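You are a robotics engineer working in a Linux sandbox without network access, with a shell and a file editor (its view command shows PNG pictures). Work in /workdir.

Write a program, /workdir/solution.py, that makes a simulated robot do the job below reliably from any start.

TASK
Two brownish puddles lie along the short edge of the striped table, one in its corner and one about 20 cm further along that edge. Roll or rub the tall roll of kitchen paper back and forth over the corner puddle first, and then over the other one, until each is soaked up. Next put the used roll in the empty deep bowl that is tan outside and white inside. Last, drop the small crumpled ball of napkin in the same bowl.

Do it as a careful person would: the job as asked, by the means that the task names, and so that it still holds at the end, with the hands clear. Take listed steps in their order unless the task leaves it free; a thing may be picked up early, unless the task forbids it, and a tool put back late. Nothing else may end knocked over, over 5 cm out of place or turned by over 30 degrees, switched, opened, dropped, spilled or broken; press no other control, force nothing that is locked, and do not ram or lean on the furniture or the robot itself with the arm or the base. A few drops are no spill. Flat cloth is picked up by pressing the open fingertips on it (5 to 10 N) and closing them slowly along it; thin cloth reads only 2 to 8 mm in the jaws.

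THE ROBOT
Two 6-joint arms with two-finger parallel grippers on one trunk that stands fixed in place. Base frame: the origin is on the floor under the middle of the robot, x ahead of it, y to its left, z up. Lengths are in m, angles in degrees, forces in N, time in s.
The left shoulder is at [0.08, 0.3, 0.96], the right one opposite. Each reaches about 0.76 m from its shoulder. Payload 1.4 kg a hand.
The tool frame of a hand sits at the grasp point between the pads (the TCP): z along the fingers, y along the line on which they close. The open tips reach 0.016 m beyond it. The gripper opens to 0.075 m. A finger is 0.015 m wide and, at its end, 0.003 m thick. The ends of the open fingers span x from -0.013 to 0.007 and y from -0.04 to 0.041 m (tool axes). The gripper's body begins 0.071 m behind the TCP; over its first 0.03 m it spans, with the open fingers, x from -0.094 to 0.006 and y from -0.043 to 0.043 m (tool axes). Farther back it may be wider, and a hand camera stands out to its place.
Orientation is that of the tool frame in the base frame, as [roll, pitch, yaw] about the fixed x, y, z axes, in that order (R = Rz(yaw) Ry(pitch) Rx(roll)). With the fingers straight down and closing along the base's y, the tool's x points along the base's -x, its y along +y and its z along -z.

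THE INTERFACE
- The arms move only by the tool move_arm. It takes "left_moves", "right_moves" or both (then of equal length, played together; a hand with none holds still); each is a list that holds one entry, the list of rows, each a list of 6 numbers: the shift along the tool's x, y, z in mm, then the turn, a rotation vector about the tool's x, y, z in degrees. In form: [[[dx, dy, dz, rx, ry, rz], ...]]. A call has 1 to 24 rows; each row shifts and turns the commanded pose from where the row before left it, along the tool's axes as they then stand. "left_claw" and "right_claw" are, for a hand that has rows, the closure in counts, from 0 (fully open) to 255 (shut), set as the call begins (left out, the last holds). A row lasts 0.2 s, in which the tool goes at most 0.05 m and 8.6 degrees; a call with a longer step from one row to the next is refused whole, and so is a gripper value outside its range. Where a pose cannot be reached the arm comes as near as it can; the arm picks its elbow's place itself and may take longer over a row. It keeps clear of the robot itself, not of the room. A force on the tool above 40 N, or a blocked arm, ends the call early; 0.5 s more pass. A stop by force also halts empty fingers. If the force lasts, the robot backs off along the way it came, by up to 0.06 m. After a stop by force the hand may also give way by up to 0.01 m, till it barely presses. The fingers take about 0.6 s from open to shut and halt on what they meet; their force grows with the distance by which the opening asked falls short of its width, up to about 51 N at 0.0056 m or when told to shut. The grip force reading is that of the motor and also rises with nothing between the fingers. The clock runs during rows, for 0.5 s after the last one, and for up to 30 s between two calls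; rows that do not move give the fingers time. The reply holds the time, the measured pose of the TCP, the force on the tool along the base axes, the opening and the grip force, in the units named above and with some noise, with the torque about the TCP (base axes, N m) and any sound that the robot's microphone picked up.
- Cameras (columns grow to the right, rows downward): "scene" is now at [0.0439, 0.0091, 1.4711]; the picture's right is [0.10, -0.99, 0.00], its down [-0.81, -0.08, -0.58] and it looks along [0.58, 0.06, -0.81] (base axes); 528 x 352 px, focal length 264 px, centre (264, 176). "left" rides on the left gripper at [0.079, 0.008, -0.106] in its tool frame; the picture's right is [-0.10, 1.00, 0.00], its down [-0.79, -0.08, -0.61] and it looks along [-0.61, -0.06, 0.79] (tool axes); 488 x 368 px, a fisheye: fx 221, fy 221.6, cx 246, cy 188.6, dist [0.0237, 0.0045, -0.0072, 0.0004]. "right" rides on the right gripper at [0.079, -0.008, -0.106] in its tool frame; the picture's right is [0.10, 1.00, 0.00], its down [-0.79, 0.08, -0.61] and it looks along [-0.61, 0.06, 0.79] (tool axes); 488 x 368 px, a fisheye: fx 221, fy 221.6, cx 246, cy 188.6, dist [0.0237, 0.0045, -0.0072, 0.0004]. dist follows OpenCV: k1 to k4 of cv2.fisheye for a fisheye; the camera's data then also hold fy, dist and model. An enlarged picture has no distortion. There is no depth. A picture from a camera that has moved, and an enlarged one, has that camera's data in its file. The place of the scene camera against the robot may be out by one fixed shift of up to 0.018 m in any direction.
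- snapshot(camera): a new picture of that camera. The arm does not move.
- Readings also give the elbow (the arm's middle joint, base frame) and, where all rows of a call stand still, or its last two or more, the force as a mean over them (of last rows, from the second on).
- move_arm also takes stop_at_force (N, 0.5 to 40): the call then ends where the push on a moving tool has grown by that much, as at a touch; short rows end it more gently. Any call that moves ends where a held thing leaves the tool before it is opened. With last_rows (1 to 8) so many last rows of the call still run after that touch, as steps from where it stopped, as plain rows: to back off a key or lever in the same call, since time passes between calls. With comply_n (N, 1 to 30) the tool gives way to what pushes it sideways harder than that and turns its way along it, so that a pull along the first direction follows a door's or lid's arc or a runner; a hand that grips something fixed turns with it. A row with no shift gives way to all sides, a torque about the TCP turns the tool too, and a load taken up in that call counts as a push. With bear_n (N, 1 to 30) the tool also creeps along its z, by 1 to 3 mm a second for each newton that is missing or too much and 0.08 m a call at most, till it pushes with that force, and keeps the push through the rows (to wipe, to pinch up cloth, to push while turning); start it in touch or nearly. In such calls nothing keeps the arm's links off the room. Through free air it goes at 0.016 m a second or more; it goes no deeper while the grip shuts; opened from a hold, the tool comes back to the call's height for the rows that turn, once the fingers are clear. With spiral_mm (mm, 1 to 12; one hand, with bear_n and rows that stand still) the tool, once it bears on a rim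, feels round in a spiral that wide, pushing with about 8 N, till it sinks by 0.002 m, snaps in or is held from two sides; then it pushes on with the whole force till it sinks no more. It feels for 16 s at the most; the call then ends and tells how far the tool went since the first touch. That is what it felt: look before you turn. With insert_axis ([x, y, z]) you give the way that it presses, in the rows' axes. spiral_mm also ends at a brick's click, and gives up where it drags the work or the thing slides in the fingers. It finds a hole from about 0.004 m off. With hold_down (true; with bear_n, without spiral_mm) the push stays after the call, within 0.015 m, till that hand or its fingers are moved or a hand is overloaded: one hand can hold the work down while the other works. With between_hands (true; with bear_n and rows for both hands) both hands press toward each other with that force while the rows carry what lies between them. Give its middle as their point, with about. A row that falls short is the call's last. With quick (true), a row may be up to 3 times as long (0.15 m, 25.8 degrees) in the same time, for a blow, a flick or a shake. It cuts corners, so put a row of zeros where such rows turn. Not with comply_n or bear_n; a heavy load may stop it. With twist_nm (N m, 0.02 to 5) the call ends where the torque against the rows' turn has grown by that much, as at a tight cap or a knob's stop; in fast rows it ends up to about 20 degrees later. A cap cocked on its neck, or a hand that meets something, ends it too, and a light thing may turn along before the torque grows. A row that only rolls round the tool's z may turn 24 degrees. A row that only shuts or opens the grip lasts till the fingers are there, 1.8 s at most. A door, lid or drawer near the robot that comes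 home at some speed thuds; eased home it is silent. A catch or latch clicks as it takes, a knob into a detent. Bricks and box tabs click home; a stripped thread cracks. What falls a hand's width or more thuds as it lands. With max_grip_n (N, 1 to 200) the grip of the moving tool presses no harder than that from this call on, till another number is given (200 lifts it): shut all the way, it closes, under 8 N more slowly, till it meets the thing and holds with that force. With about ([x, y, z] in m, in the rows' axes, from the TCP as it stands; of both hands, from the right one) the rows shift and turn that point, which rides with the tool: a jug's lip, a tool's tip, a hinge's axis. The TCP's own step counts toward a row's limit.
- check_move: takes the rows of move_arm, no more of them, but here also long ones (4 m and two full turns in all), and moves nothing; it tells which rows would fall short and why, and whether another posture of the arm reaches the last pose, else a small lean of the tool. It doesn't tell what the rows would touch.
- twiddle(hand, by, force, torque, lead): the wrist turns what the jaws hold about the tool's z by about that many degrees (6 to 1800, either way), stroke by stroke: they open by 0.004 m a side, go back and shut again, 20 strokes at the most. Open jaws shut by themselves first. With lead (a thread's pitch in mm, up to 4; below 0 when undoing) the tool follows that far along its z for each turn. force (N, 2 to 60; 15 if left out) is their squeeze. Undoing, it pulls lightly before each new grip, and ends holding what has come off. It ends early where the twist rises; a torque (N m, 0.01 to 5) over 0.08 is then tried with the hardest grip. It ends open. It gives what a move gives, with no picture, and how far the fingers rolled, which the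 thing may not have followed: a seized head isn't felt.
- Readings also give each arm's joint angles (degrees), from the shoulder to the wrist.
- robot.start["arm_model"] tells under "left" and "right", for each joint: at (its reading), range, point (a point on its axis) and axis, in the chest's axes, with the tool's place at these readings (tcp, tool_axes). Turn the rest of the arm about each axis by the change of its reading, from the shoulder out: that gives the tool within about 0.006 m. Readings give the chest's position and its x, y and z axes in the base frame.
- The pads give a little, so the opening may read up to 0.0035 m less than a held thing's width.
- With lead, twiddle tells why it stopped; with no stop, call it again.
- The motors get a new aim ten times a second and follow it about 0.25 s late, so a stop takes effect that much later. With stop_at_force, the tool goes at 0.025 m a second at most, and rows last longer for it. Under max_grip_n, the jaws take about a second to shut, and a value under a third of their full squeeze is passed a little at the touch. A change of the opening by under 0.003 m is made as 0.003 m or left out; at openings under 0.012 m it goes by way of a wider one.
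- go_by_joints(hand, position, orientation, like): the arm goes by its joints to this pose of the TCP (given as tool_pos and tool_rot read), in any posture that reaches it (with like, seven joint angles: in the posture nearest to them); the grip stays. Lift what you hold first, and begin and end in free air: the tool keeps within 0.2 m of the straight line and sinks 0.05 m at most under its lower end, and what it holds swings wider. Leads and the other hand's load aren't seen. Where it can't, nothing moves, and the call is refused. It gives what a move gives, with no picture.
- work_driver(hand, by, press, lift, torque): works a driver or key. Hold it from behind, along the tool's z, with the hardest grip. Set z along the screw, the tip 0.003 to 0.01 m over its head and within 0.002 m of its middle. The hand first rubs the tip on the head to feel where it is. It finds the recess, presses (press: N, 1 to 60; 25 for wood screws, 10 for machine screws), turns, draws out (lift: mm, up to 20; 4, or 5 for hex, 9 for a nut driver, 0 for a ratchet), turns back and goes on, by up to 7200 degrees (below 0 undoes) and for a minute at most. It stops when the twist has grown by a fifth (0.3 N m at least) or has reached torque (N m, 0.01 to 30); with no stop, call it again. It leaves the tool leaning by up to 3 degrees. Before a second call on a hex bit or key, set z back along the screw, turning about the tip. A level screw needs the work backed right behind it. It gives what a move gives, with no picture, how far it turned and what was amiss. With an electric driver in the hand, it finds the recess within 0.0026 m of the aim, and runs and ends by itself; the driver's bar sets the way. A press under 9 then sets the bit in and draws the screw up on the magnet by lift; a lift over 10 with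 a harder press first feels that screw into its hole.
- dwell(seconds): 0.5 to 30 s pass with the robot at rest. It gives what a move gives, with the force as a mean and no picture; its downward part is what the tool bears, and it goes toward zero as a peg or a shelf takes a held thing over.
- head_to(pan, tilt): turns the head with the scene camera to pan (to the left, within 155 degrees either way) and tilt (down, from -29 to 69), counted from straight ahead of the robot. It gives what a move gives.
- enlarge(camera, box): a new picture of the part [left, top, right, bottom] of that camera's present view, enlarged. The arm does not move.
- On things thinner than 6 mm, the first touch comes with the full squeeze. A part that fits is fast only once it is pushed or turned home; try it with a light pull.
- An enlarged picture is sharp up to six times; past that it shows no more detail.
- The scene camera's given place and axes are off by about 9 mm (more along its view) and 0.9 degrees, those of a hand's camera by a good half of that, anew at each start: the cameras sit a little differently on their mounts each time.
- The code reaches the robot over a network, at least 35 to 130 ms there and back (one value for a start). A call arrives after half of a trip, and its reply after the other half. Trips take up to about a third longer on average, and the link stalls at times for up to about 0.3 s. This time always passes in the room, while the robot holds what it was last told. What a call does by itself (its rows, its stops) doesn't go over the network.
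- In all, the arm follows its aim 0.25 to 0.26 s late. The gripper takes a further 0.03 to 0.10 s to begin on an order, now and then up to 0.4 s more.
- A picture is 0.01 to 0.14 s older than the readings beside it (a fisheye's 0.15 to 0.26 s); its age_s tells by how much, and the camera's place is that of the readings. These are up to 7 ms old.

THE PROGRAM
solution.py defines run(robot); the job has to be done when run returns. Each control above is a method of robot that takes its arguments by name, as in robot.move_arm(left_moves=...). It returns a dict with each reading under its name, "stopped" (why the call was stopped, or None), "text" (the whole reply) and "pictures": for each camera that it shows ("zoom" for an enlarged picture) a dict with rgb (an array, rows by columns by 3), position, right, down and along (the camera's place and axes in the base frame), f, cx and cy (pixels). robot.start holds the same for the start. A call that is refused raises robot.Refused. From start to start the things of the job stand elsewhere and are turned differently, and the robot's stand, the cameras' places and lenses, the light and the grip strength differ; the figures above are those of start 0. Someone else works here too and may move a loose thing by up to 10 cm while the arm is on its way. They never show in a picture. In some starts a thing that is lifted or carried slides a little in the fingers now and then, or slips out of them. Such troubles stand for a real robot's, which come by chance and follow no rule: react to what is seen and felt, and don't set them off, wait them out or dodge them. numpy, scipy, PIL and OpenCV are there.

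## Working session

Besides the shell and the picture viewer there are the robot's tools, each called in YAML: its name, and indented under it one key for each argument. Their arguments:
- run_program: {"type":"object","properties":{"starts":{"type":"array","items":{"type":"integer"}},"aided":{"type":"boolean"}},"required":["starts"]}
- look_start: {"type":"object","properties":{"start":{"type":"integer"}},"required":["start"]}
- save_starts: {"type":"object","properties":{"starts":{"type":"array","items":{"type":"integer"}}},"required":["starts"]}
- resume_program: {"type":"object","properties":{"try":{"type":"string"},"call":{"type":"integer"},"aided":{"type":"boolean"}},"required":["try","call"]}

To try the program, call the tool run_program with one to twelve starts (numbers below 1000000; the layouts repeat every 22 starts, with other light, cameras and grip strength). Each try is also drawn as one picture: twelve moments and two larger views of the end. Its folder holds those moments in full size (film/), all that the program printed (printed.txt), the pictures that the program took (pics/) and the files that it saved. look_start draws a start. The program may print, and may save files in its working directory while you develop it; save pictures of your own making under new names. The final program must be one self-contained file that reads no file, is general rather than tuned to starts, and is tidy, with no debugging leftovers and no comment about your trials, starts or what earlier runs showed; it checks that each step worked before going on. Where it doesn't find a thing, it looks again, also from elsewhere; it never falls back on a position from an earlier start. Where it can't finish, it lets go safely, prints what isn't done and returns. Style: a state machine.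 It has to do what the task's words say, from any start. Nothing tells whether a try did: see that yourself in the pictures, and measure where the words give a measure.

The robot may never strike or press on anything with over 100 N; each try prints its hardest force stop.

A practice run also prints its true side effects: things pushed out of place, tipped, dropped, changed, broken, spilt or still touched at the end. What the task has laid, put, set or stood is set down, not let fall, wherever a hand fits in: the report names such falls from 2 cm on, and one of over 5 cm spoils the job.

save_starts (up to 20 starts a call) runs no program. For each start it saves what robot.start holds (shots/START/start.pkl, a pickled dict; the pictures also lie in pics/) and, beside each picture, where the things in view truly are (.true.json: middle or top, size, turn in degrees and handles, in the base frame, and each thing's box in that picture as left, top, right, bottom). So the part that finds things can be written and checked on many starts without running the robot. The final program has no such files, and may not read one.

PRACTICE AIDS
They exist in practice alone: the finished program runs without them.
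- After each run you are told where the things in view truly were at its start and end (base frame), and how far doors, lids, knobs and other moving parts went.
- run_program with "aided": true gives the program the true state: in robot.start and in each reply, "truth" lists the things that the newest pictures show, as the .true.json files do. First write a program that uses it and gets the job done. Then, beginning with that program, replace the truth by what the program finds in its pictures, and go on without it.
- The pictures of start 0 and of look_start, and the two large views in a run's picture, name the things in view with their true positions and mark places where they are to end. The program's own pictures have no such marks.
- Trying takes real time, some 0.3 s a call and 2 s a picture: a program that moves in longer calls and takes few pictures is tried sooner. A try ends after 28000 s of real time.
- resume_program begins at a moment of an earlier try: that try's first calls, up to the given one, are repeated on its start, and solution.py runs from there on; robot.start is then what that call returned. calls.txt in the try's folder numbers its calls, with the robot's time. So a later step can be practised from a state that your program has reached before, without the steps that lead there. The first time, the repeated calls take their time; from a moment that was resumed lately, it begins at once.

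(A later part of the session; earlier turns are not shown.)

run_program:
  starts: [29,43,65,54,55,46,52,61]
  aided: true

```text
start 29: the program ran to its end; ended at 23 s after 21 calls; force stops 0; side effects: none; picture: runs/027_start29/film.png
truly, at the start (base frame, m): kitchen roll middle [0.635, 0.199, 0.949], turned -46.0 degrees; enamel bowl middle [0.49, -0.18, 0.915], turned -90.0 degrees; crumpled napkin middle [0.623, -0.13, 0.87], turned -84.0 degrees; striped cloth middle [0.578, -0.44, 0.946], its own corners [[0.347, -0.287, 0.933], [0.383, -0.62, 0.925], [0.793, -0.589, 0.928], [0.764, -0.273, 0.908]], 92% lying open; dough crate middle [0.575, -0.445, 0.896], turned -86.0 degrees
truly, at the end (base frame, m): kitchen roll middle [0.635, 0.199, 0.949], turned -46.0 degrees; enamel bowl middle [0.49, -0.18, 0.915], turned -90.0 degrees; crumpled napkin middle [0.623, -0.13, 0.87], turned -84.0 degrees; striped cloth middle [0.578, -0.44, 0.946], its own corners [[0.347, -0.287, 0.933], [0.383, -0.62, 0.925], [0.793, -0.589, 0.928], [0.764, -0.273, 0.908]], 92% lying open; dough crate middle [0.575, -0.445, 0.896], turned -86.0 degrees

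start 43: the program ran to its end; ended at 24 s after 22 calls; force stops 0; side effects: none; picture: runs/027_start43/film.png
truly, at the start (base frame, m): kitchen roll middle [0.728, -0.027, 0.949], turned -171.0 degrees; enamel bowl middle [0.59, -0.18, 0.915], turned -90.0 degrees; crumpled napkin middle [0.637, -0.01, 0.87], turned 86.0 degrees; dough crate middle [0.675, -0.445, 0.896], turned -86.0 degrees; dough crate lid middle [0.675, -0.445, 0.945], turned -86.0 degrees; striped cloth middle [0.678, -0.44, 0.946], its own corners [[0.447, -0.287, 0.933], [0.483, -0.62, 0.925], [0.893, -0.589, 0.928], [0.864, -0.273, 0.908]], 92% lying open
truly, at the end (base frame, m): kitchen roll middle [0.728, -0.027, 0.949], turned -171.0 degrees; enamel bowl middle [0.59, -0.18, 0.915], turned -90.0 degrees; crumpled napkin middle [0.637, -0.01, 0.87], turned 86.0 degrees; dough crate middle [0.675, -0.445, 0.896], turned -86.0 degrees; dough crate lid middle [0.675, -0.445, 0.945], turned -86.0 degrees; striped cloth middle [0.678, -0.44, 0.946], its own corners [[0.447, -0.287, 0.933], [0.483, -0.62, 0.925], [0.893, -0.589, 0.928], [0.864, -0.273, 0.908]], 92% lying open

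start 65: the program ran to its end; ended at 22 s after 22 calls; force stops 0; side effects: none; picture: runs/027_start65/film.png
truly, at the start (base frame, m): kitchen roll middle [0.728, -0.027, 0.949], turned -171.0 degrees; enamel bowl middle [0.59, -0.18, 0.915], turned -90.0 degrees; crumpled napkin middle [0.637, -0.01, 0.87], turned 86.0 degrees; dough crate middle [0.675, -0.445, 0.896], turned -86.0 degrees; dough crate lid middle [0.675, -0.445, 0.945], turned -86.0 degrees; striped cloth middle [0.678, -0.44, 0.946], its own corners [[0.447, -0.287, 0.933], [0.483, -0.62, 0.925], [0.893, -0.589, 0.928], [0.864, -0.273, 0.908]], 92% lying open
truly, at the end (base frame, m): kitchen roll middle [0.728, -0.027, 0.949], turned -171.0 degrees; enamel bowl middle [0.59, -0.18, 0.915], turned -90.0 degrees; crumpled napkin middle [0.637, -0.01, 0.87], turned 86.0 degrees; dough crate middle [0.675, -0.445, 0.896], turned -86.0 degrees; dough crate lid middle [0.675, -0.445, 0.945], turned -86.0 degrees; striped cloth middle [0.678, -0.44, 0.946], its own corners [[0.447, -0.287, 0.933], [0.483, -0.62, 0.925], [0.893, -0.589, 0.928], [0.864, -0.273, 0.908]], 92% lying open

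start 54: the program ran to its end; ended at 25 s after 21 calls; force stops 0; side effects: none; picture: runs/027_start54/film.png
truly, at the start (base frame, m): kitchen roll middle [0.793, 0.126, 0.949], turned -104.0 degrees; enamel bowl middle [0.59, -0.13, 0.915], turned -90.0 degrees; crumpled napkin middle [0.758, -0.059, 0.87], turned 177.0 degrees; dough crate middle [0.675, -0.395, 0.896], turned -86.0 degrees; dough crate lid middle [0.675, -0.395, 0.945], turned -86.0 degrees; striped cloth middle [0.678, -0.39, 0.946], its own corners [[0.447, -0.237, 0.933], [0.483, -0.57, 0.925], [0.893, -0.539, 0.928], [0.864, -0.223, 0.908]], 92% lying open
truly, at the end (base frame, m): kitchen roll middle [0.793, 0.126, 0.949], turned -104.0 degrees; enamel bowl middle [0.59, -0.13, 0.915], turned -90.0 degrees; crumpled napkin middle [0.758, -0.059, 0.87], turned 177.0 degrees; dough crate middle [0.675, -0.395, 0.896], turned -86.0 degrees; dough crate lid middle [0.675, -0.395, 0.945], turned -86.0 degrees; striped cloth middle [0.678, -0.39, 0.946], its own corners [[0.447, -0.237, 0.933], [0.483, -0.57, 0.925], [0.893, -0.539, 0.928], [0.864, -0.223, 0.908]], 92% lying open

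start 55: the program ran to its end; ended at 24 s after 22 calls; force stops 0; side effects: none; picture: runs/027_start55/film.png
truly, at the start (base frame, m): kitchen roll middle [0.795, 0.103, 0.949], turned 114.0 degrees; enamel bowl middle [0.59, -0.23, 0.915], turned -90.0 degrees; crumpled napkin middle [0.76, -0.161, 0.87], turned -115.0 degrees; dough crate middle [0.675, -0.495, 0.896], turned -86.0 degrees; dough crate lid middle [0.675, -0.495, 0.945], turned -86.0 degrees; striped cloth middle [0.678, -0.49, 0.946], its own corners [[0.447, -0.337, 0.933], [0.483, -0.67, 0.925], [0.893, -0.639, 0.928], [0.864, -0.323, 0.908]], 92% lying open
truly, at the end (base frame, m): kitchen roll middle [0.795, 0.103, 0.949], turned 114.0 degrees; enamel bowl middle [0.59, -0.23, 0.915], turned -90.0 degrees; crumpled napkin middle [0.76, -0.161, 0.87], turned -115.0 degrees; dough crate middle [0.675, -0.495, 0.896], turned -86.0 degrees; dough crate lid middle [0.675, -0.495, 0.945], turned -86.0 degrees; striped cloth middle [0.678, -0.49, 0.946], its own corners [[0.447, -0.337, 0.933], [0.483, -0.67, 0.925], [0.893, -0.639, 0.928], [0.864, -0.323, 0.908]], 92% lying open

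start 46: the program ran to its end; ended at 24 s after 22 calls; force stops 0; side effects: none; picture: runs/027_start46/film.png
truly, at the start (base frame, m): kitchen roll middle [0.733, 0.137, 0.949], turned 65.0 degrees; enamel bowl middle [0.54, -0.18, 0.915], turned -90.0 degrees; crumpled napkin middle [0.639, 0.122, 0.87], turned -43.0 degrees; dough crate middle [0.625, -0.445, 0.896], turned -86.0 degrees; dough crate lid middle [0.625, -0.445, 0.945], turned -86.0 degrees; striped cloth middle [0.628, -0.44, 0.946], its own corners [[0.397, -0.287, 0.933], [0.433, -0.62, 0.925], [0.843, -0.589, 0.928], [0.814, -0.273, 0.908]], 92% lying open
truly, at the end (base frame, m): kitchen roll middle [0.733, 0.137, 0.949], turned 65.0 degrees; enamel bowl middle [0.54, -0.18, 0.915], turned -90.0 degrees; crumpled napkin middle [0.639, 0.122, 0.87], turned -43.0 degrees; dough crate middle [0.625, -0.445, 0.896], turned -86.0 degrees; dough crate lid middle [0.625, -0.445, 0.945], turned -86.0 degrees; striped cloth middle [0.628, -0.44, 0.946], its own corners [[0.397, -0.287, 0.933], [0.433, -0.62, 0.925], [0.843, -0.589, 0.928], [0.814, -0.273, 0.908]], 92% lying open

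start 52: the program ran to its end; ended at 23 s after 22 calls; force stops 0; side effects: none; picture: runs/027_start52/film.png
truly, at the start (base frame, m): kitchen roll middle [0.623, 0.163, 0.949], turned 138.0 degrees; enamel bowl middle [0.49, -0.13, 0.915], turned -90.0 degrees; crumpled napkin middle [0.592, 0.028, 0.87], turned 19.0 degrees; striped cloth middle [0.578, -0.39, 0.946], its own corners [[0.347, -0.237, 0.933], [0.383, -0.57, 0.925], [0.793, -0.539, 0.928], [0.764, -0.223, 0.908]], 92% lying open; dough crate middle [0.575, -0.395, 0.896], turned -86.0 degrees
truly, at the end (base frame, m): kitchen roll middle [0.623, 0.163, 0.949], turned 138.0 degrees; enamel bowl middle [0.49, -0.13, 0.915], turned -90.0 degrees; crumpled napkin middle [0.592, 0.028, 0.87], turned 19.0 degrees; striped cloth middle [0.578, -0.39, 0.946], its own corners [[0.347, -0.237, 0.933], [0.383, -0.57, 0.925], [0.793, -0.539, 0.928], [0.764, -0.223, 0.908]], 92% lying open; dough crate middle [0.575, -0.395, 0.896], turned -86.0 degrees

start 61: the program ran to its end; ended at 22 s after 22 calls; force stops 0; side effects: none; picture: runs/027_start61/film.png
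truly, at the start (base frame, m): kitchen roll middle [0.709, -0.011, 0.949], turned 28.0 degrees; enamel bowl middle [0.54, -0.23, 0.915], turned -90.0 degrees; crumpled napkin middle [0.692, -0.106, 0.87], turned -149.0 degrees; dough crate middle [0.625, -0.495, 0.896], turned -86.0 degrees; dough crate lid middle [0.625, -0.495, 0.945], turned -86.0 degrees; striped cloth middle [0.628, -0.49, 0.946], its own corners [[0.397, -0.337, 0.933], [0.433, -0.67, 0.925], [0.843, -0.639, 0.928], [0.814, -0.323, 0.908]], 92% lying open
truly, at the end (base frame, m): kitchen roll middle [0.709, -0.011, 0.949], turned 28.0 degrees; enamel bowl middle [0.54, -0.23, 0.915], turned -90.0 degrees; crumpled napkin middle [0.692, -0.106, 0.87], turned -149.0 degrees; dough crate middle [0.625, -0.495, 0.896], turned -86.0 degrees; dough crate lid middle [0.625, -0.495, 0.945], turned -86.0 degrees; striped cloth middle [0.628, -0.49, 0.946], its own corners [[0.397, -0.337, 0.933], [0.433, -0.67, 0.925], [0.843, -0.639, 0.928], [0.814, -0.323, 0.907]], 92% lying open
```

```bash
cd /workdir; ls; ls src tools; wc -l src/*; cat tools/b.sh tools/lg.sh tools/st.sh; ls tries 2>/dev/null | tail -20
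```

```text
__pycache__
pics
runs
shots
solution.py
src
start0
tools
view
src:
arm.py
core.py
dev.py
exp1.py
exp10.py
exp2.py
exp3.py
exp4.py
exp5.py
exp6.py
exp7.py
exp8.py
exp9.py
find.py
hands.py
hands_old.py
job.py
napkin.py
rollfit.py
rollfit_old.py

tools:
b.sh
build.sh
fingers.py
kin.py
lay.py
lg.sh
lib.py
mont.py
p1.py
p2.py
p3.py
p4.py
p5.py
p6.py
p7.py
sheet.py
st.sh
t1.py
t10.py
t11.py
t12.py
t13.py
t14.py
t15.py
t16.py
t17.py
t18.py
t19.py
t2.py
t20.py
t21.py
t22.py
t23.py
t24.py
t25.py
t26.py
t27.py
t3.py
t4.py
t5.py
t6.py
t7.py
t8.py
t9.py
vk.py
   210 src/arm.py
   244 src/core.py
    42 src/dev.py
    21 src/exp1.py
    37 src/exp10.py
    49 src/exp2.py
    19 src/exp3.py
    37 src/exp4.py
    16 src/exp5.py
    63 src/exp6.py
    28 src/exp7.py
    41 src/exp8.py
    18 src/exp9.py
   176 src/find.py
   459 src/hands.py
   227 src/hands_old.py
   517 src/job.py
    41 src/napkin.py
   190 src/rollfit.py
   153 src/rollfit_old.py
  2588 total
#!/bin/bash
cd /workdir; tools/build.sh core.py arm.py rollfit.py find.py napkin.py dev.py hands.py job.py; python3 -m pyflakes solution.py 2>/dev/null
#!/bin/bash
# lg.sh RUN[_startN] [grep -v pattern]
for d in /workdir/runs/$1*; do [[ $1 == *_start* && $d != */$1 ]] && continue; echo "== ${d##*_start}"; cut -c1-200 $d/log.txt | sed 's/n roll //; s/array//g; s/  */ /g; s/\[ /[/g; s/ \]/]/g; s/\. / /g; s/\.\]/]/g' | grep -vE "${2:-^$}"; done
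#!/bin/bash
# one line of states per try
for d in /workdir/runs/$1*; do echo "${d##*_start}: $(grep -E '^[A-Z]|^Not|^The' $d/log.txt | grep -vE '^(START|CALIBRATE|CHECK_PUDDLE)' | sed -E 's/^TROUBLE (again )?([A-Za-z]+).*/!\2/; s/^SURVEY.*/s/; s/^TAKE_ROLL.*/T/; s/^REGRIP.*/G/; s/^RUB.*/rub/; s/^RAKE.*/K/; s/^STOW.*/STOW/; s/^TAKE_NAP.*/N/; s/^DROP.*/D/; s/^LAY.*/LAY/' | tr '\n' ' ')"; done
```

```bash
cd /workdir; cat src/core.py src/arm.py src/dev.py
```

```text
from collections import Counter
from copy import copy
from enum import Enum
from itertools import product

import cv2
import numpy as np
from scipy.ndimage import gaussian_filter1d, maximum_filter1d
from scipy.optimize import least_squares
from scipy.spatial.transform import Rotation

UP = np.array([0.0, 0.0, 1.0])
STAR = np.vstack([np.eye(3), -np.eye(3)])
TABLE_Z = 0.85
ROLL_RADIUS, ROLL_LENGTH, CORE_RADIUS = 0.0335, 0.198, 0.016
FLAP_OUT, FLAP_WIDTH, FLAP_LENGTH = 0.0345, 0.056, 0.152
FLAP_REACH = float(np.hypot(FLAP_OUT, FLAP_WIDTH))
BOWL_RADIUS, BOWL_LIP_RADIUS, BOWL_FOOT_RADIUS, BOWL_HEIGHT = 0.099, 0.102, 0.068, 0.13
NAPKIN_RADIUS = 0.022
HALF_ROLL, RIM_Z = ROLL_LENGTH / 2, TABLE_Z + BOWL_HEIGHT


def unit(v):
    v = np.asarray(v, float)
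    return v / np.linalg.norm(v, axis=-1, keepdims=True)


def flat(point):
    return np.array([point[0], point[1], 0.0])


def turn(rotvec_deg):
    return Rotation.from_rotvec(np.asarray(rotvec_deg, float), degrees=True).as_matrix()


def turn_of(matrix):
    return Rotation.from_matrix(matrix).as_rotvec(degrees=True)


def tool_frame(yaw, pitch, roll=0.0):
    """Tool axes for fingers that head along yaw and point pitch degrees below level."""
    level = np.array([[0.0, 0.0, 1.0], [0.0, 1.0, 0.0], [-1.0, 0.0, 0.0]])
    return turn([0, 0, yaw]) @ turn([0, pitch, 0]) @ level @ turn([0, 0, roll])


def wrap(degrees):
    return (degrees + 180) % 360 - 180


def level_way(yaw):
    return np.array([np.cos(np.radians(yaw)), np.sin(np.radians(yaw)), 0.0])


def grid(*axes):
    return np.stack(np.meshgrid(*axes, indexing="ij"), -1).reshape(-1, len(axes))


def ring(radii, count, z=0.0):
    angles = np.arange(count) * 2 * np.pi / count
    return np.array([[r * np.cos(a), r * np.sin(a), z] for r in radii for a in angles])


def across(axes):
    """Two unit vectors square to each of the given ones."""
    first = unit(np.cross(axes, [0.13, 0.99, 0.05]))
    return first, np.cross(axes, first)


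def dot(a, b):
    return np.einsum("...i,...i->...", a, b)


def ramp(value, start, end):
    return np.clip((value - start) / (end - start), 0, 1).astype(np.float32)


def saturate(value, knee):
    return value / (value + knee)


class Roll:
    """The roll's middle, its axis, and the way to its flap's edge: a zero vector while that isn't known.

    The flap is the loose last sheet. A held roll's axis points to the held end."""

    CIRCLE = ring([1.0], 12)[:, :2]

    def __init__(self, centre, axis, flap=(0, 0, 0)):
        self.centre, self.axis, self.flap = centre, axis, np.array(flap) - axis * (axis @ flap)

    def carried_to(self, position, axes):
        return Roll(position + axes @ self.centre, axes @ self.axis, axes @ self.flap)

    def seen_from(self, position, axes):
        return self.carried_to(-position @ axes, axes.T)

    def along(self, reach, count):
        return self.centre + np.outer(np.linspace(-reach, reach, count), self.axis)

    @property
    def end(self):
        return self.centre + HALF_ROLL * self.axis

    @property
    def flap_edge(self):
        return self.along(FLAP_LENGTH / 2, 7) + FLAP_REACH * self.flap

    @property
    def lowest(self):
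        """The height of its lowest point above the table."""
        rim = self.centre[2] - abs(self.axis[2]) * HALF_ROLL - np.hypot(*self.axis[:2]) * ROLL_RADIUS
        return min(rim, self.flap_edge[:, 2].min()) - TABLE_Z

    def flap_bearing(self, axes):
        """By how many degrees the flap points to the left of the fingers of a hand with these axes."""
        return np.degrees(np.arctan2(self.flap @ axes[:, 1], self.flap @ np.cross(axes[:, 1], self.axis)))

    def points(self, margin=0.005):
        """Points that enclose it."""
        circle = (ROLL_RADIUS + margin) * self.CIRCLE @ np.array(across(self.axis))
        return np.vstack([(self.along(HALF_ROLL + margin, 9)[:, None] + circle).reshape(-1, 3), self.flap_edge])

    def distance(self, points):
        """How far points lie from it."""
        def from_rod(centre, radius, half):
            along = (points - centre) @ self.axis
            aside = np.linalg.norm(points - centre - along[..., None] * self.axis, axis=-1) - radius
            beyond = np.abs(along) - half
            return np.hypot(np.maximum(aside, 0), np.maximum(beyond, 0)) + np.minimum(np.maximum(aside, beyond), 0)

        return np.minimum(from_rod(self.centre, ROLL_RADIUS, HALF_ROLL),
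                          from_rod(self.centre + (FLAP_REACH - 0.012) * self.flap, 0.012, FLAP_LENGTH / 2))


class View:
    """One picture with its camera's geometry."""

    def __init__(self, picture):
        self.rgb = np.asarray(picture["rgb"], np.float32)
        self.origin = np.array(picture["position"], float)
        self.axes = np.column_stack([picture["right"], picture["down"], picture["along"]])
        self.focal = np.array([picture["f"], picture.get("fy", picture["f"])], float)
        self.centre = np.array([picture["cx"], picture["cy"]], float) - 0.5
        self.dist = picture["dist"] if picture.get("model") == "fisheye" else None
        self.smooth = cv2.GaussianBlur(self.rgb, (0, 0), 0.8)

    def carried_to(self, position, axes):
        """This view, given in a frame, when that frame stands at a pose."""
        view = copy(self)
        view.origin, view.axes = position + axes @ self.origin, axes @ self.axes
        return view

    def seen_from(self, position, axes):
        """This view in the frame that stands at a pose."""
        return self.carried_to(-position @ axes, axes.T)

    def _bend(self, angle):
        a2 = angle * angle
        k = self.dist
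        return 1 + a2 * (k[0] + a2 * (k[1] + a2 * (k[2] + a2 * k[3])))

    def project(self, points):
        local = (np.asarray(points) - self.origin) @ self.axes
        if self.dist is None:
            scale = 1 / np.maximum(local[..., 2], 1e-3)
        else:
            radius = np.maximum(np.hypot(local[..., 0], local[..., 1]), 1e-9)
            angle = np.arctan2(radius, local[..., 2])
            scale = angle * self._bend(np.minimum(angle, 1.6)) / radius
        return self.centre + self.focal * local[..., :2] * scale[..., None]

    def rays(self, pixels):
        flat = (np.asarray(pixels, float) - self.centre) / self.focal
        if self.dist is None:
            local = np.concatenate([flat, np.ones_like(flat[..., :1])], -1)
        else:
            radius = np.maximum(np.linalg.norm(flat, axis=-1, keepdims=True), 1e-9)
            angle = radius
            for _ in range(6):
                angle = radius / self._bend(angle)
            local = np.concatenate([flat / radius * np.sin(angle), np.cos(angle)], -1)
        return unit(local @ self.axes.T)

    def on_level(self, pixels, z):
        rays = self.rays(pixels)
        return self.origin + rays * ((z - self.origin[2]) / rays[..., 2:])

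    def shows(self, pixels, margin=2):
        height, width = self.rgb.shape[:2]
        inside = ((pixels >= margin) & (pixels <= np.array([width, height]) - 1 - margin)).all(-1)
        if self.dist is not None:
            inside &= np.linalg.norm(pixels - self.centre, axis=-1) < 0.49 * width
        return inside

    def colours(self, pixels, image=None):
        image = self.smooth if image is None else image
        flat = np.asarray(pixels, np.float32).reshape(-1, 2)
        count = len(flat)
        padded = np.zeros((-(-count // 1024) * 1024, 2), np.float32)
        padded[:count] = flat
        found = cv2.remap(image, padded.reshape(-1, 1024, 2), None, cv2.INTER_LINEAR,
                          borderMode=cv2.BORDER_REPLICATE)
        return found.reshape((-1,) + image.shape[2:])[:count].reshape(np.shape(pixels)[:-1] + image.shape[2:])

    def at_height(self, point, z):
        """The place at this height on the line of sight to a point."""
        return self.origin + (point - self.origin) * (z - self.origin[2]) / (point[2] - self.origin[2])

    def outline(self, points, outward):
        """Pixels of outline points, and unit pixel steps that lead out of the thing there."""
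        pixels = self.project(points)
        return pixels, unit(self.project(points + 1e-3 * outward) - pixels)


def finger_outline():
    """Points on the open fingers' edges as the hand camera sees them, with tangents (tool frame)."""
    edges = (([[-7.4, 37.5, 13], [-24.4, 37.5, -10], [-40, 37.5, -35]], 8, 1),
             ([[7.8, 39.3, 12], [7.8, 44, -14.9], [7.8, 56.9, -46]], 8, -1),
             ([[5.1, 38.3, 16], [5.1, 39.2, 16]], 2, -1))
    points, tangents = [], []
    for side in (-1, 1):
        for corners, count, sense in edges:
            corners = np.array(corners) * [1, side, 1] / 1000
            for a, b in zip(corners[:-1], corners[1:]):
                points += [a + (b - a) * (i + 0.5) / count for i in range(count)]
                tangents += [unit(b - a) * side * sense] * count
    return np.array(points), np.array(tangents)


def camera_shift(view):
    """How far a hand camera sits from its given place, from a view of the open fingers (both in the tool frame)."""
    points, tangents = finger_outline()
    along = unit(view.project(points + 1e-3 * tangents) - view.project(points))
    out, light = np.column_stack([-along[:, 1], along[:, 0]]), view.smooth.max(2) + 10

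    def score(shifts, reach):
        pixels = view.project(points - shifts[:, None])
        return np.tanh(3 * np.log(view.colours(pixels + reach * out, light)
                                  / view.colours(pixels - reach * out, light))).mean(1)

    shifts = grid(np.arange(-15, 16, 1.5), np.arange(-10, 11, 1.0), np.arange(-18, 19, 1.5)) / 1000
    shifts = shifts[np.argmax(score(shifts, 2.0))] + grid(*[np.arange(-2, 2.1, 0.25)] * 3) / 1000
    scores = score(shifts, 0.6)
    return shifts[scores >= np.quantile(scores, 0.995)].mean(0)


HAND_BALLS = np.array([[83, 0, -112, 23], [42, 0, -125, 18], [-44, 0, -105, 52], [-44, 0, -166, 45],
                       [-8, 44, -45, 16], [-8, -44, -45, 16], [-45, 38, -52, 20], [-45, -38, -52, 20],
                       [-2, 39, 8, 9], [-2, -39, 8, 9], [-5, 41, -15, 12], [-5, -41, -15, 12]]) / 1000


class Blocked(Exception):
    """A move ended early."""


class Lost(Exception):
    """What the hand held has left it."""


def swing_about(position, axes, point, rotvec):
    rotation = turn(rotvec)
    return point + rotation @ (position - point), rotation @ axes


class Arm:
    """One arm. Its poses are the read ones put right by the wrist joints' offsets."""

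    def __init__(self, robot, side):
        self.robot, self.side = robot, side
        model = robot.start["arm_model"][side]
        points = np.array(model["point"]) + robot.start["chest position"]
        tcp = np.array(model["tcp"]) + robot.start["chest position"]
        axes = Rotation.from_matrix(np.array(model["tool_axes"]).T).as_matrix()
        wrist = points[6] + axes[:, 2] * (axes[:, 2] @ (points[5] - points[6]))
        self.base = np.r_[points[0, :2], points[1, 2]]
        self.shoulder_offset = np.linalg.norm(points[1] - self.base)
        self.links = np.linalg.norm(points[3] - points[1]), np.linalg.norm(points[4] - points[3])
        self.roll_limit = model["range"][6][1]
        self.pitch_limit = (model["range"][4][1] - model["at"][4]
                            + np.degrees(np.arccos(unit(points[4] - points[3]) @ unit(wrist - points[4]))))
        self.to_wrist = axes.T @ (wrist - tcp)
        self.wrist_link = np.linalg.norm(wrist - points[4])
        self.home = tcp, axes
        self.camera_shift = np.zeros(3)
        self.least_gap = -1.0
        self.bend, self.twist, self.offset = 0.0, 0.0, np.zeros(3)
        self.read(robot.start)
        self.command = self.reading
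        self.camera = View(robot.start["pictures"][side]).seen_from(*self.reading)

    def joints_of(self, position, axes):
        """The wrist's middle, the point where the hand pitches, and the axis of that pitch."""
        wrist = position + axes @ self.to_wrist
        normal = unit(np.cross(UP, wrist - self.base))
        return wrist, wrist - self.wrist_link * unit(axes[:, 2] - normal * (normal @ axes[:, 2])), normal

    def bent(self, position, axes, bend, twist):
        wrist, pitch_point, normal = self.joints_of(position, axes)
        return swing_about(*swing_about(position, axes, wrist, twist * axes[:, 2]), pitch_point, bend * normal)

    def calibrate(self, bend, twist):
        self.bend, self.twist = bend, twist
        self.offset = self.home[0] - self.bent(*self.home, bend, twist)[0]
        self.position, self.axes = self.to_true(*self.reading)

    def to_true(self, position, axes):
        position, axes = self.bent(position, axes, self.bend, self.twist)
        return position + self.offset, axes

    def to_read(self, position, axes):
        return self.bent(position - self.offset, axes, -self.bend, -self.twist)

    @property
    def aim(self):
        return self.to_true(*self.command)

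    def read(self, reply):
        self.reply = reply
        self.reading = (np.array(reply[self.side + "_tool_pos"]),
                        Rotation.from_euler("xyz", reply[self.side + "_tool_rot"], degrees=True).as_matrix())
        self.position, self.axes = self.to_true(*self.reading)
        self.gap = reply[self.side + "_finger_gap"]

    def heading(self, point):
        way = np.asarray(point)[:2] - (self.base + self.offset)[:2]
        return float(np.degrees(np.arctan2(way[1], way[0])))

    def margins(self, position, axes):
        """How much farther the arm stretches from this pose, and the degrees left to pitch and to turn the wrist."""
        _, pitch_point, normal = self.joints_of(position - self.offset, axes)
        outward, (upper, lower) = np.array([normal[1], -normal[0], 0.0]), self.links
        way = pitch_point - self.base - self.shoulder_offset * outward
        stretch = np.linalg.norm(way)
        inner = np.arccos(np.clip((stretch ** 2 + lower ** 2 - upper ** 2) / (2 * stretch * lower), -1, 1))
        forearm = np.arctan2(way @ outward, way[2]) + inner
        pitch = wrap(np.degrees(np.arctan2(axes[:, 2] @ outward, axes[2, 2]) - forearm))
        sway = np.degrees(np.arcsin(np.clip(normal @ axes[:, 2], -1, 1)))
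        roll = np.degrees(np.arctan2(normal @ axes[:, 0], normal @ axes[:, 1]))
        return (upper + lower - 0.011 - stretch, self.pitch_limit - 4 - pitch,
                min(pitch + 70, 77 - abs(sway), self.roll_limit - 4 - abs(roll), 500 * (stretch - 0.11)))

    def spare(self, position, axes):
        """How far this pose lies inside the arm's reach, with the elbow usefully bent; below 0: outside."""
        stretch, *degrees = self.margins(position, axes)
        return min(stretch, 0.003 * min(degrees))

    def within_reach(self, position, axes):
        """The pose, drawn in or with the fingers raised as far as the arm needs."""
        for _ in range(60):
            stretch, pitch, _ = self.margins(position, axes)
            heading = self.heading(position)
            if pitch < 0:
                axes = turn(level_way(heading - 90)) @ axes
            elif stretch < 0.003:
                position = position - 0.004 * level_way(heading)
            else:
                break
        return position, axes

    def hull(self, position, axes):
        """Balls that cover the hand and the wrist: middles and radii."""
        pitch_point = self.joints_of(position - self.offset, axes)[1] + self.offset
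        return np.vstack([position + HAND_BALLS[:, :3] @ axes.T, pitch_point]), np.r_[HAND_BALLS[:, 3], 0.045]

    def solids(self):
        """The hand and the forearm as clouds of points, to tell what they hide."""
        middles, radii = self.hull(self.position, self.axes)
        balls = middles[:, None] + 1.15 * radii[:, None, None] * STAR
        elbow = balls[-1] - middles[-1] + self.reply[self.side + "_elbow"]
        return [balls[:3].reshape(-1, 3), balls[2:].reshape(-1, 3), np.vstack([balls[-1], elbow])]

    def follow(self, poses, step=0.035, angle=7.0, claw=None, **options):
        """Commands the tool through poses on straight lines."""
        stations, (position, axes) = [self.command], self.aim
        for goal, goal_axes in poses:
            way, swing = np.asarray(goal) - position, turn_of(axes.T @ goal_axes)
            count = max(1, int(np.ceil(max(np.linalg.norm(way) / step, np.linalg.norm(swing) / angle))))
            stations += [self.to_read(position + way * k / count, axes @ turn(swing * k / count))
                         for k in range(1, count + 1)]
            position, axes = np.asarray(goal), goal_axes
        rows = [np.r_[1000 * a.T @ (q - p), turn_of(a.T @ b)].tolist()
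                for (p, a), (q, b) in zip(stations[:-1], stations[1:])]
        if claw is not None:
            options[self.side + "_claw"] = int(claw)
        for first in range(0, len(rows), 24):
            options[self.side + "_moves"] = [rows[first:first + 24]]
            self.read(self.robot.move_arm(**options))
            watch(self)  # DEBUG
            ended = self.reply["stopped"] or "out of reach" in self.reply["text"]
            self.command = self.reading if ended else stations[min(first + 24, len(rows))]
            if self.gap < self.least_gap:
                raise Lost
            if ended:
                raise Blocked(self.reply["stopped"] or "out of reach")

    def resume(self):
        """After a move that ended early, makes the commanded pose known again."""
        position, axes = self.reading
        self.read(self.robot.go_by_joints(hand=self.side, position=position.tolist(),
                                          orientation=Rotation.from_matrix(axes).as_euler("xyz", degrees=True).tolist(),
                                          like=self.reply[self.side + "_joint angles"]))
        self.command = position, axes

    def move(self, position, axes=None, **options):
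        self.follow([(position, self.aim[1] if axes is None else axes)], **options)

    def shift(self, way, **options):
        self.move(self.aim[0] + way, **options)

    def glide(self, position, axes):
        """Moves slowly to a pose, aiming beside it by as much as the tool now trails its command."""
        aim, aim_axes = self.aim
        self.move(position + flat(aim - self.position), aim_axes @ self.axes.T @ axes, step=0.01, angle=3)

    def trim(self, target, tolerance=0.001):
        """Brings the fingers onto a target, across their length, by the wrist's light joints alone."""
        for _ in range(4):
            miss = (target - self.position) @ self.axes
            if np.hypot(*miss[:2]) < tolerance:
                break
            position, axes = self.aim
            wrist, pitch_point, normal = self.joints_of(position - self.offset, axes)
            wrist, pitch_point = wrist + self.offset, pitch_point + self.offset
            sway = unit(np.cross(axes[:, 2], normal))
            effects = np.column_stack([np.cross(sway, position - wrist), np.cross(normal, position - pitch_point)])
            angles = np.clip(np.degrees(np.linalg.solve((axes.T @ effects)[:2], miss[:2])), -4, 4)
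            self.move(*swing_about(*swing_about(position, axes, wrist, angles[0] * sway),
                                   pitch_point, angles[1] * normal))

    def settle(self, position, axes):
        """Moves to a pose and makes up for the joints' friction and sag."""
        self.move(position, axes, step=0.012)
        along = (position - self.position) @ self.axes[:, 2]
        if abs(along) > 0.003:
            self.shift(along * self.axes[:, 2])
        self.trim(position, 0.002)

    def grip(self, claw, **options):
        self.follow([self.aim] * 4, claw=claw, **options)

    def find_camera(self):
        """Finds where the hand's camera truly sits, from its picture of the open fingers."""
        self.camera_shift = camera_shift(self.camera)
        self.camera.origin += self.camera_shift

    def view_of(self, picture):
        """A picture that the hand's camera has just taken, placed where that camera truly is."""
        view = View(picture).seen_from(*self.reading)
        view.origin += self.camera_shift
        return view.carried_to(self.position, self.axes)

    def look(self):
        self.follow([self.aim])
        return self.view_of(self.robot.snapshot(camera=self.side)["pictures"][self.side])

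import pickle
np.set_printoptions(precision=3, suppress=True, linewidth=200)
CALIBRATE_ONLY = True
KNOWN, KEPT, LAST = {}, [], {}
def truth(robot_reply):
    found = {t['name']: t for t in robot_reply.get('truth', [])}
    KNOWN.update(found)
    return found
def ttrue(job, name, fresh=False):
    truth(job.arm.reply)
    return np.array(KNOWN[name]['centre']) if name in KNOWN else np.full(3, np.nan)
def terr(job, name, p, fresh=False):
    return ((p - ttrue(job, name))[:2] * 1000).round()
def tflap(job, roll):
    truth(job.arm.reply); t = KNOWN.get('kitchen roll')
    return t and (round(wrap(np.degrees(np.arctan2(roll.flap[1], roll.flap[0])) - t['yaw'] + 47)), round(wrap(t['yaw'] - 47 - job.arm.heading(roll.centre))))
def keep(tag, view, job, *more):
    truth(job.arm.reply)
    d = dict(vars(view)); d['rgb'] = view.rgb.astype(np.uint8); del d['smooth']
    hold = job.hold and vars(job.hold)
    more = [('Roll', vars(m)) if isinstance(m, Roll) else m for m in more]
    KEPT.append(tag)
    pickle.dump((d, dict(KNOWN), more, dict(bowl=job.bowl, pose=(job.arm.position, job.arm.axes), hold=hold)), open(f'v{len(KEPT):03d}_{tag}.pkl', 'wb'))
def tr(arm, name='kitchen roll'):
    truth(arm.reply); t = KNOWN.get(name)
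    if t: print('     true', name[-6:], t['centre'], 'tilt', t['tilt'], 'in hand', ((t['centre']-arm.position)@arm.axes*1000).round(1))
def watch(arm):
    T = truth(arm.reply); now = round(arm.reply['time_s'])
    if now > 750: raise SystemExit('time cap')
    if arm.reply.get('sound'): print('     ~', now, 'sound', arm.reply['sound'])
    for name, t in T.items():
        if name.endswith('el pan'): continue
        held = arm.least_gap > 0 and name == ('kitchen roll' if arm.least_gap > 0.02 else 'crumpled napkin')
        p = (t['centre']-arm.position)@arm.axes if held else np.array(t['centre'])
        if name in LAST and LAST[name][0] == held and np.linalg.norm(p-LAST[name][1]) < (0.005 if held or name == 'enamel bowl' else 0.012): continue
        if name in LAST and LAST[name][0] == held: print('     ~', now, name[-6:], 'IN HAND' if held else 'moved', (LAST[name][1]*1000).round(), '->', (p*1000).round(), 'tilt', t.get('tilt'), 'gap', arm.gap)
        LAST[name] = held, p
import builtins
_log = open('log.txt', 'w')
def print(*a, **k):
    builtins.print(*a, **k, file=_log, flush=True)
```

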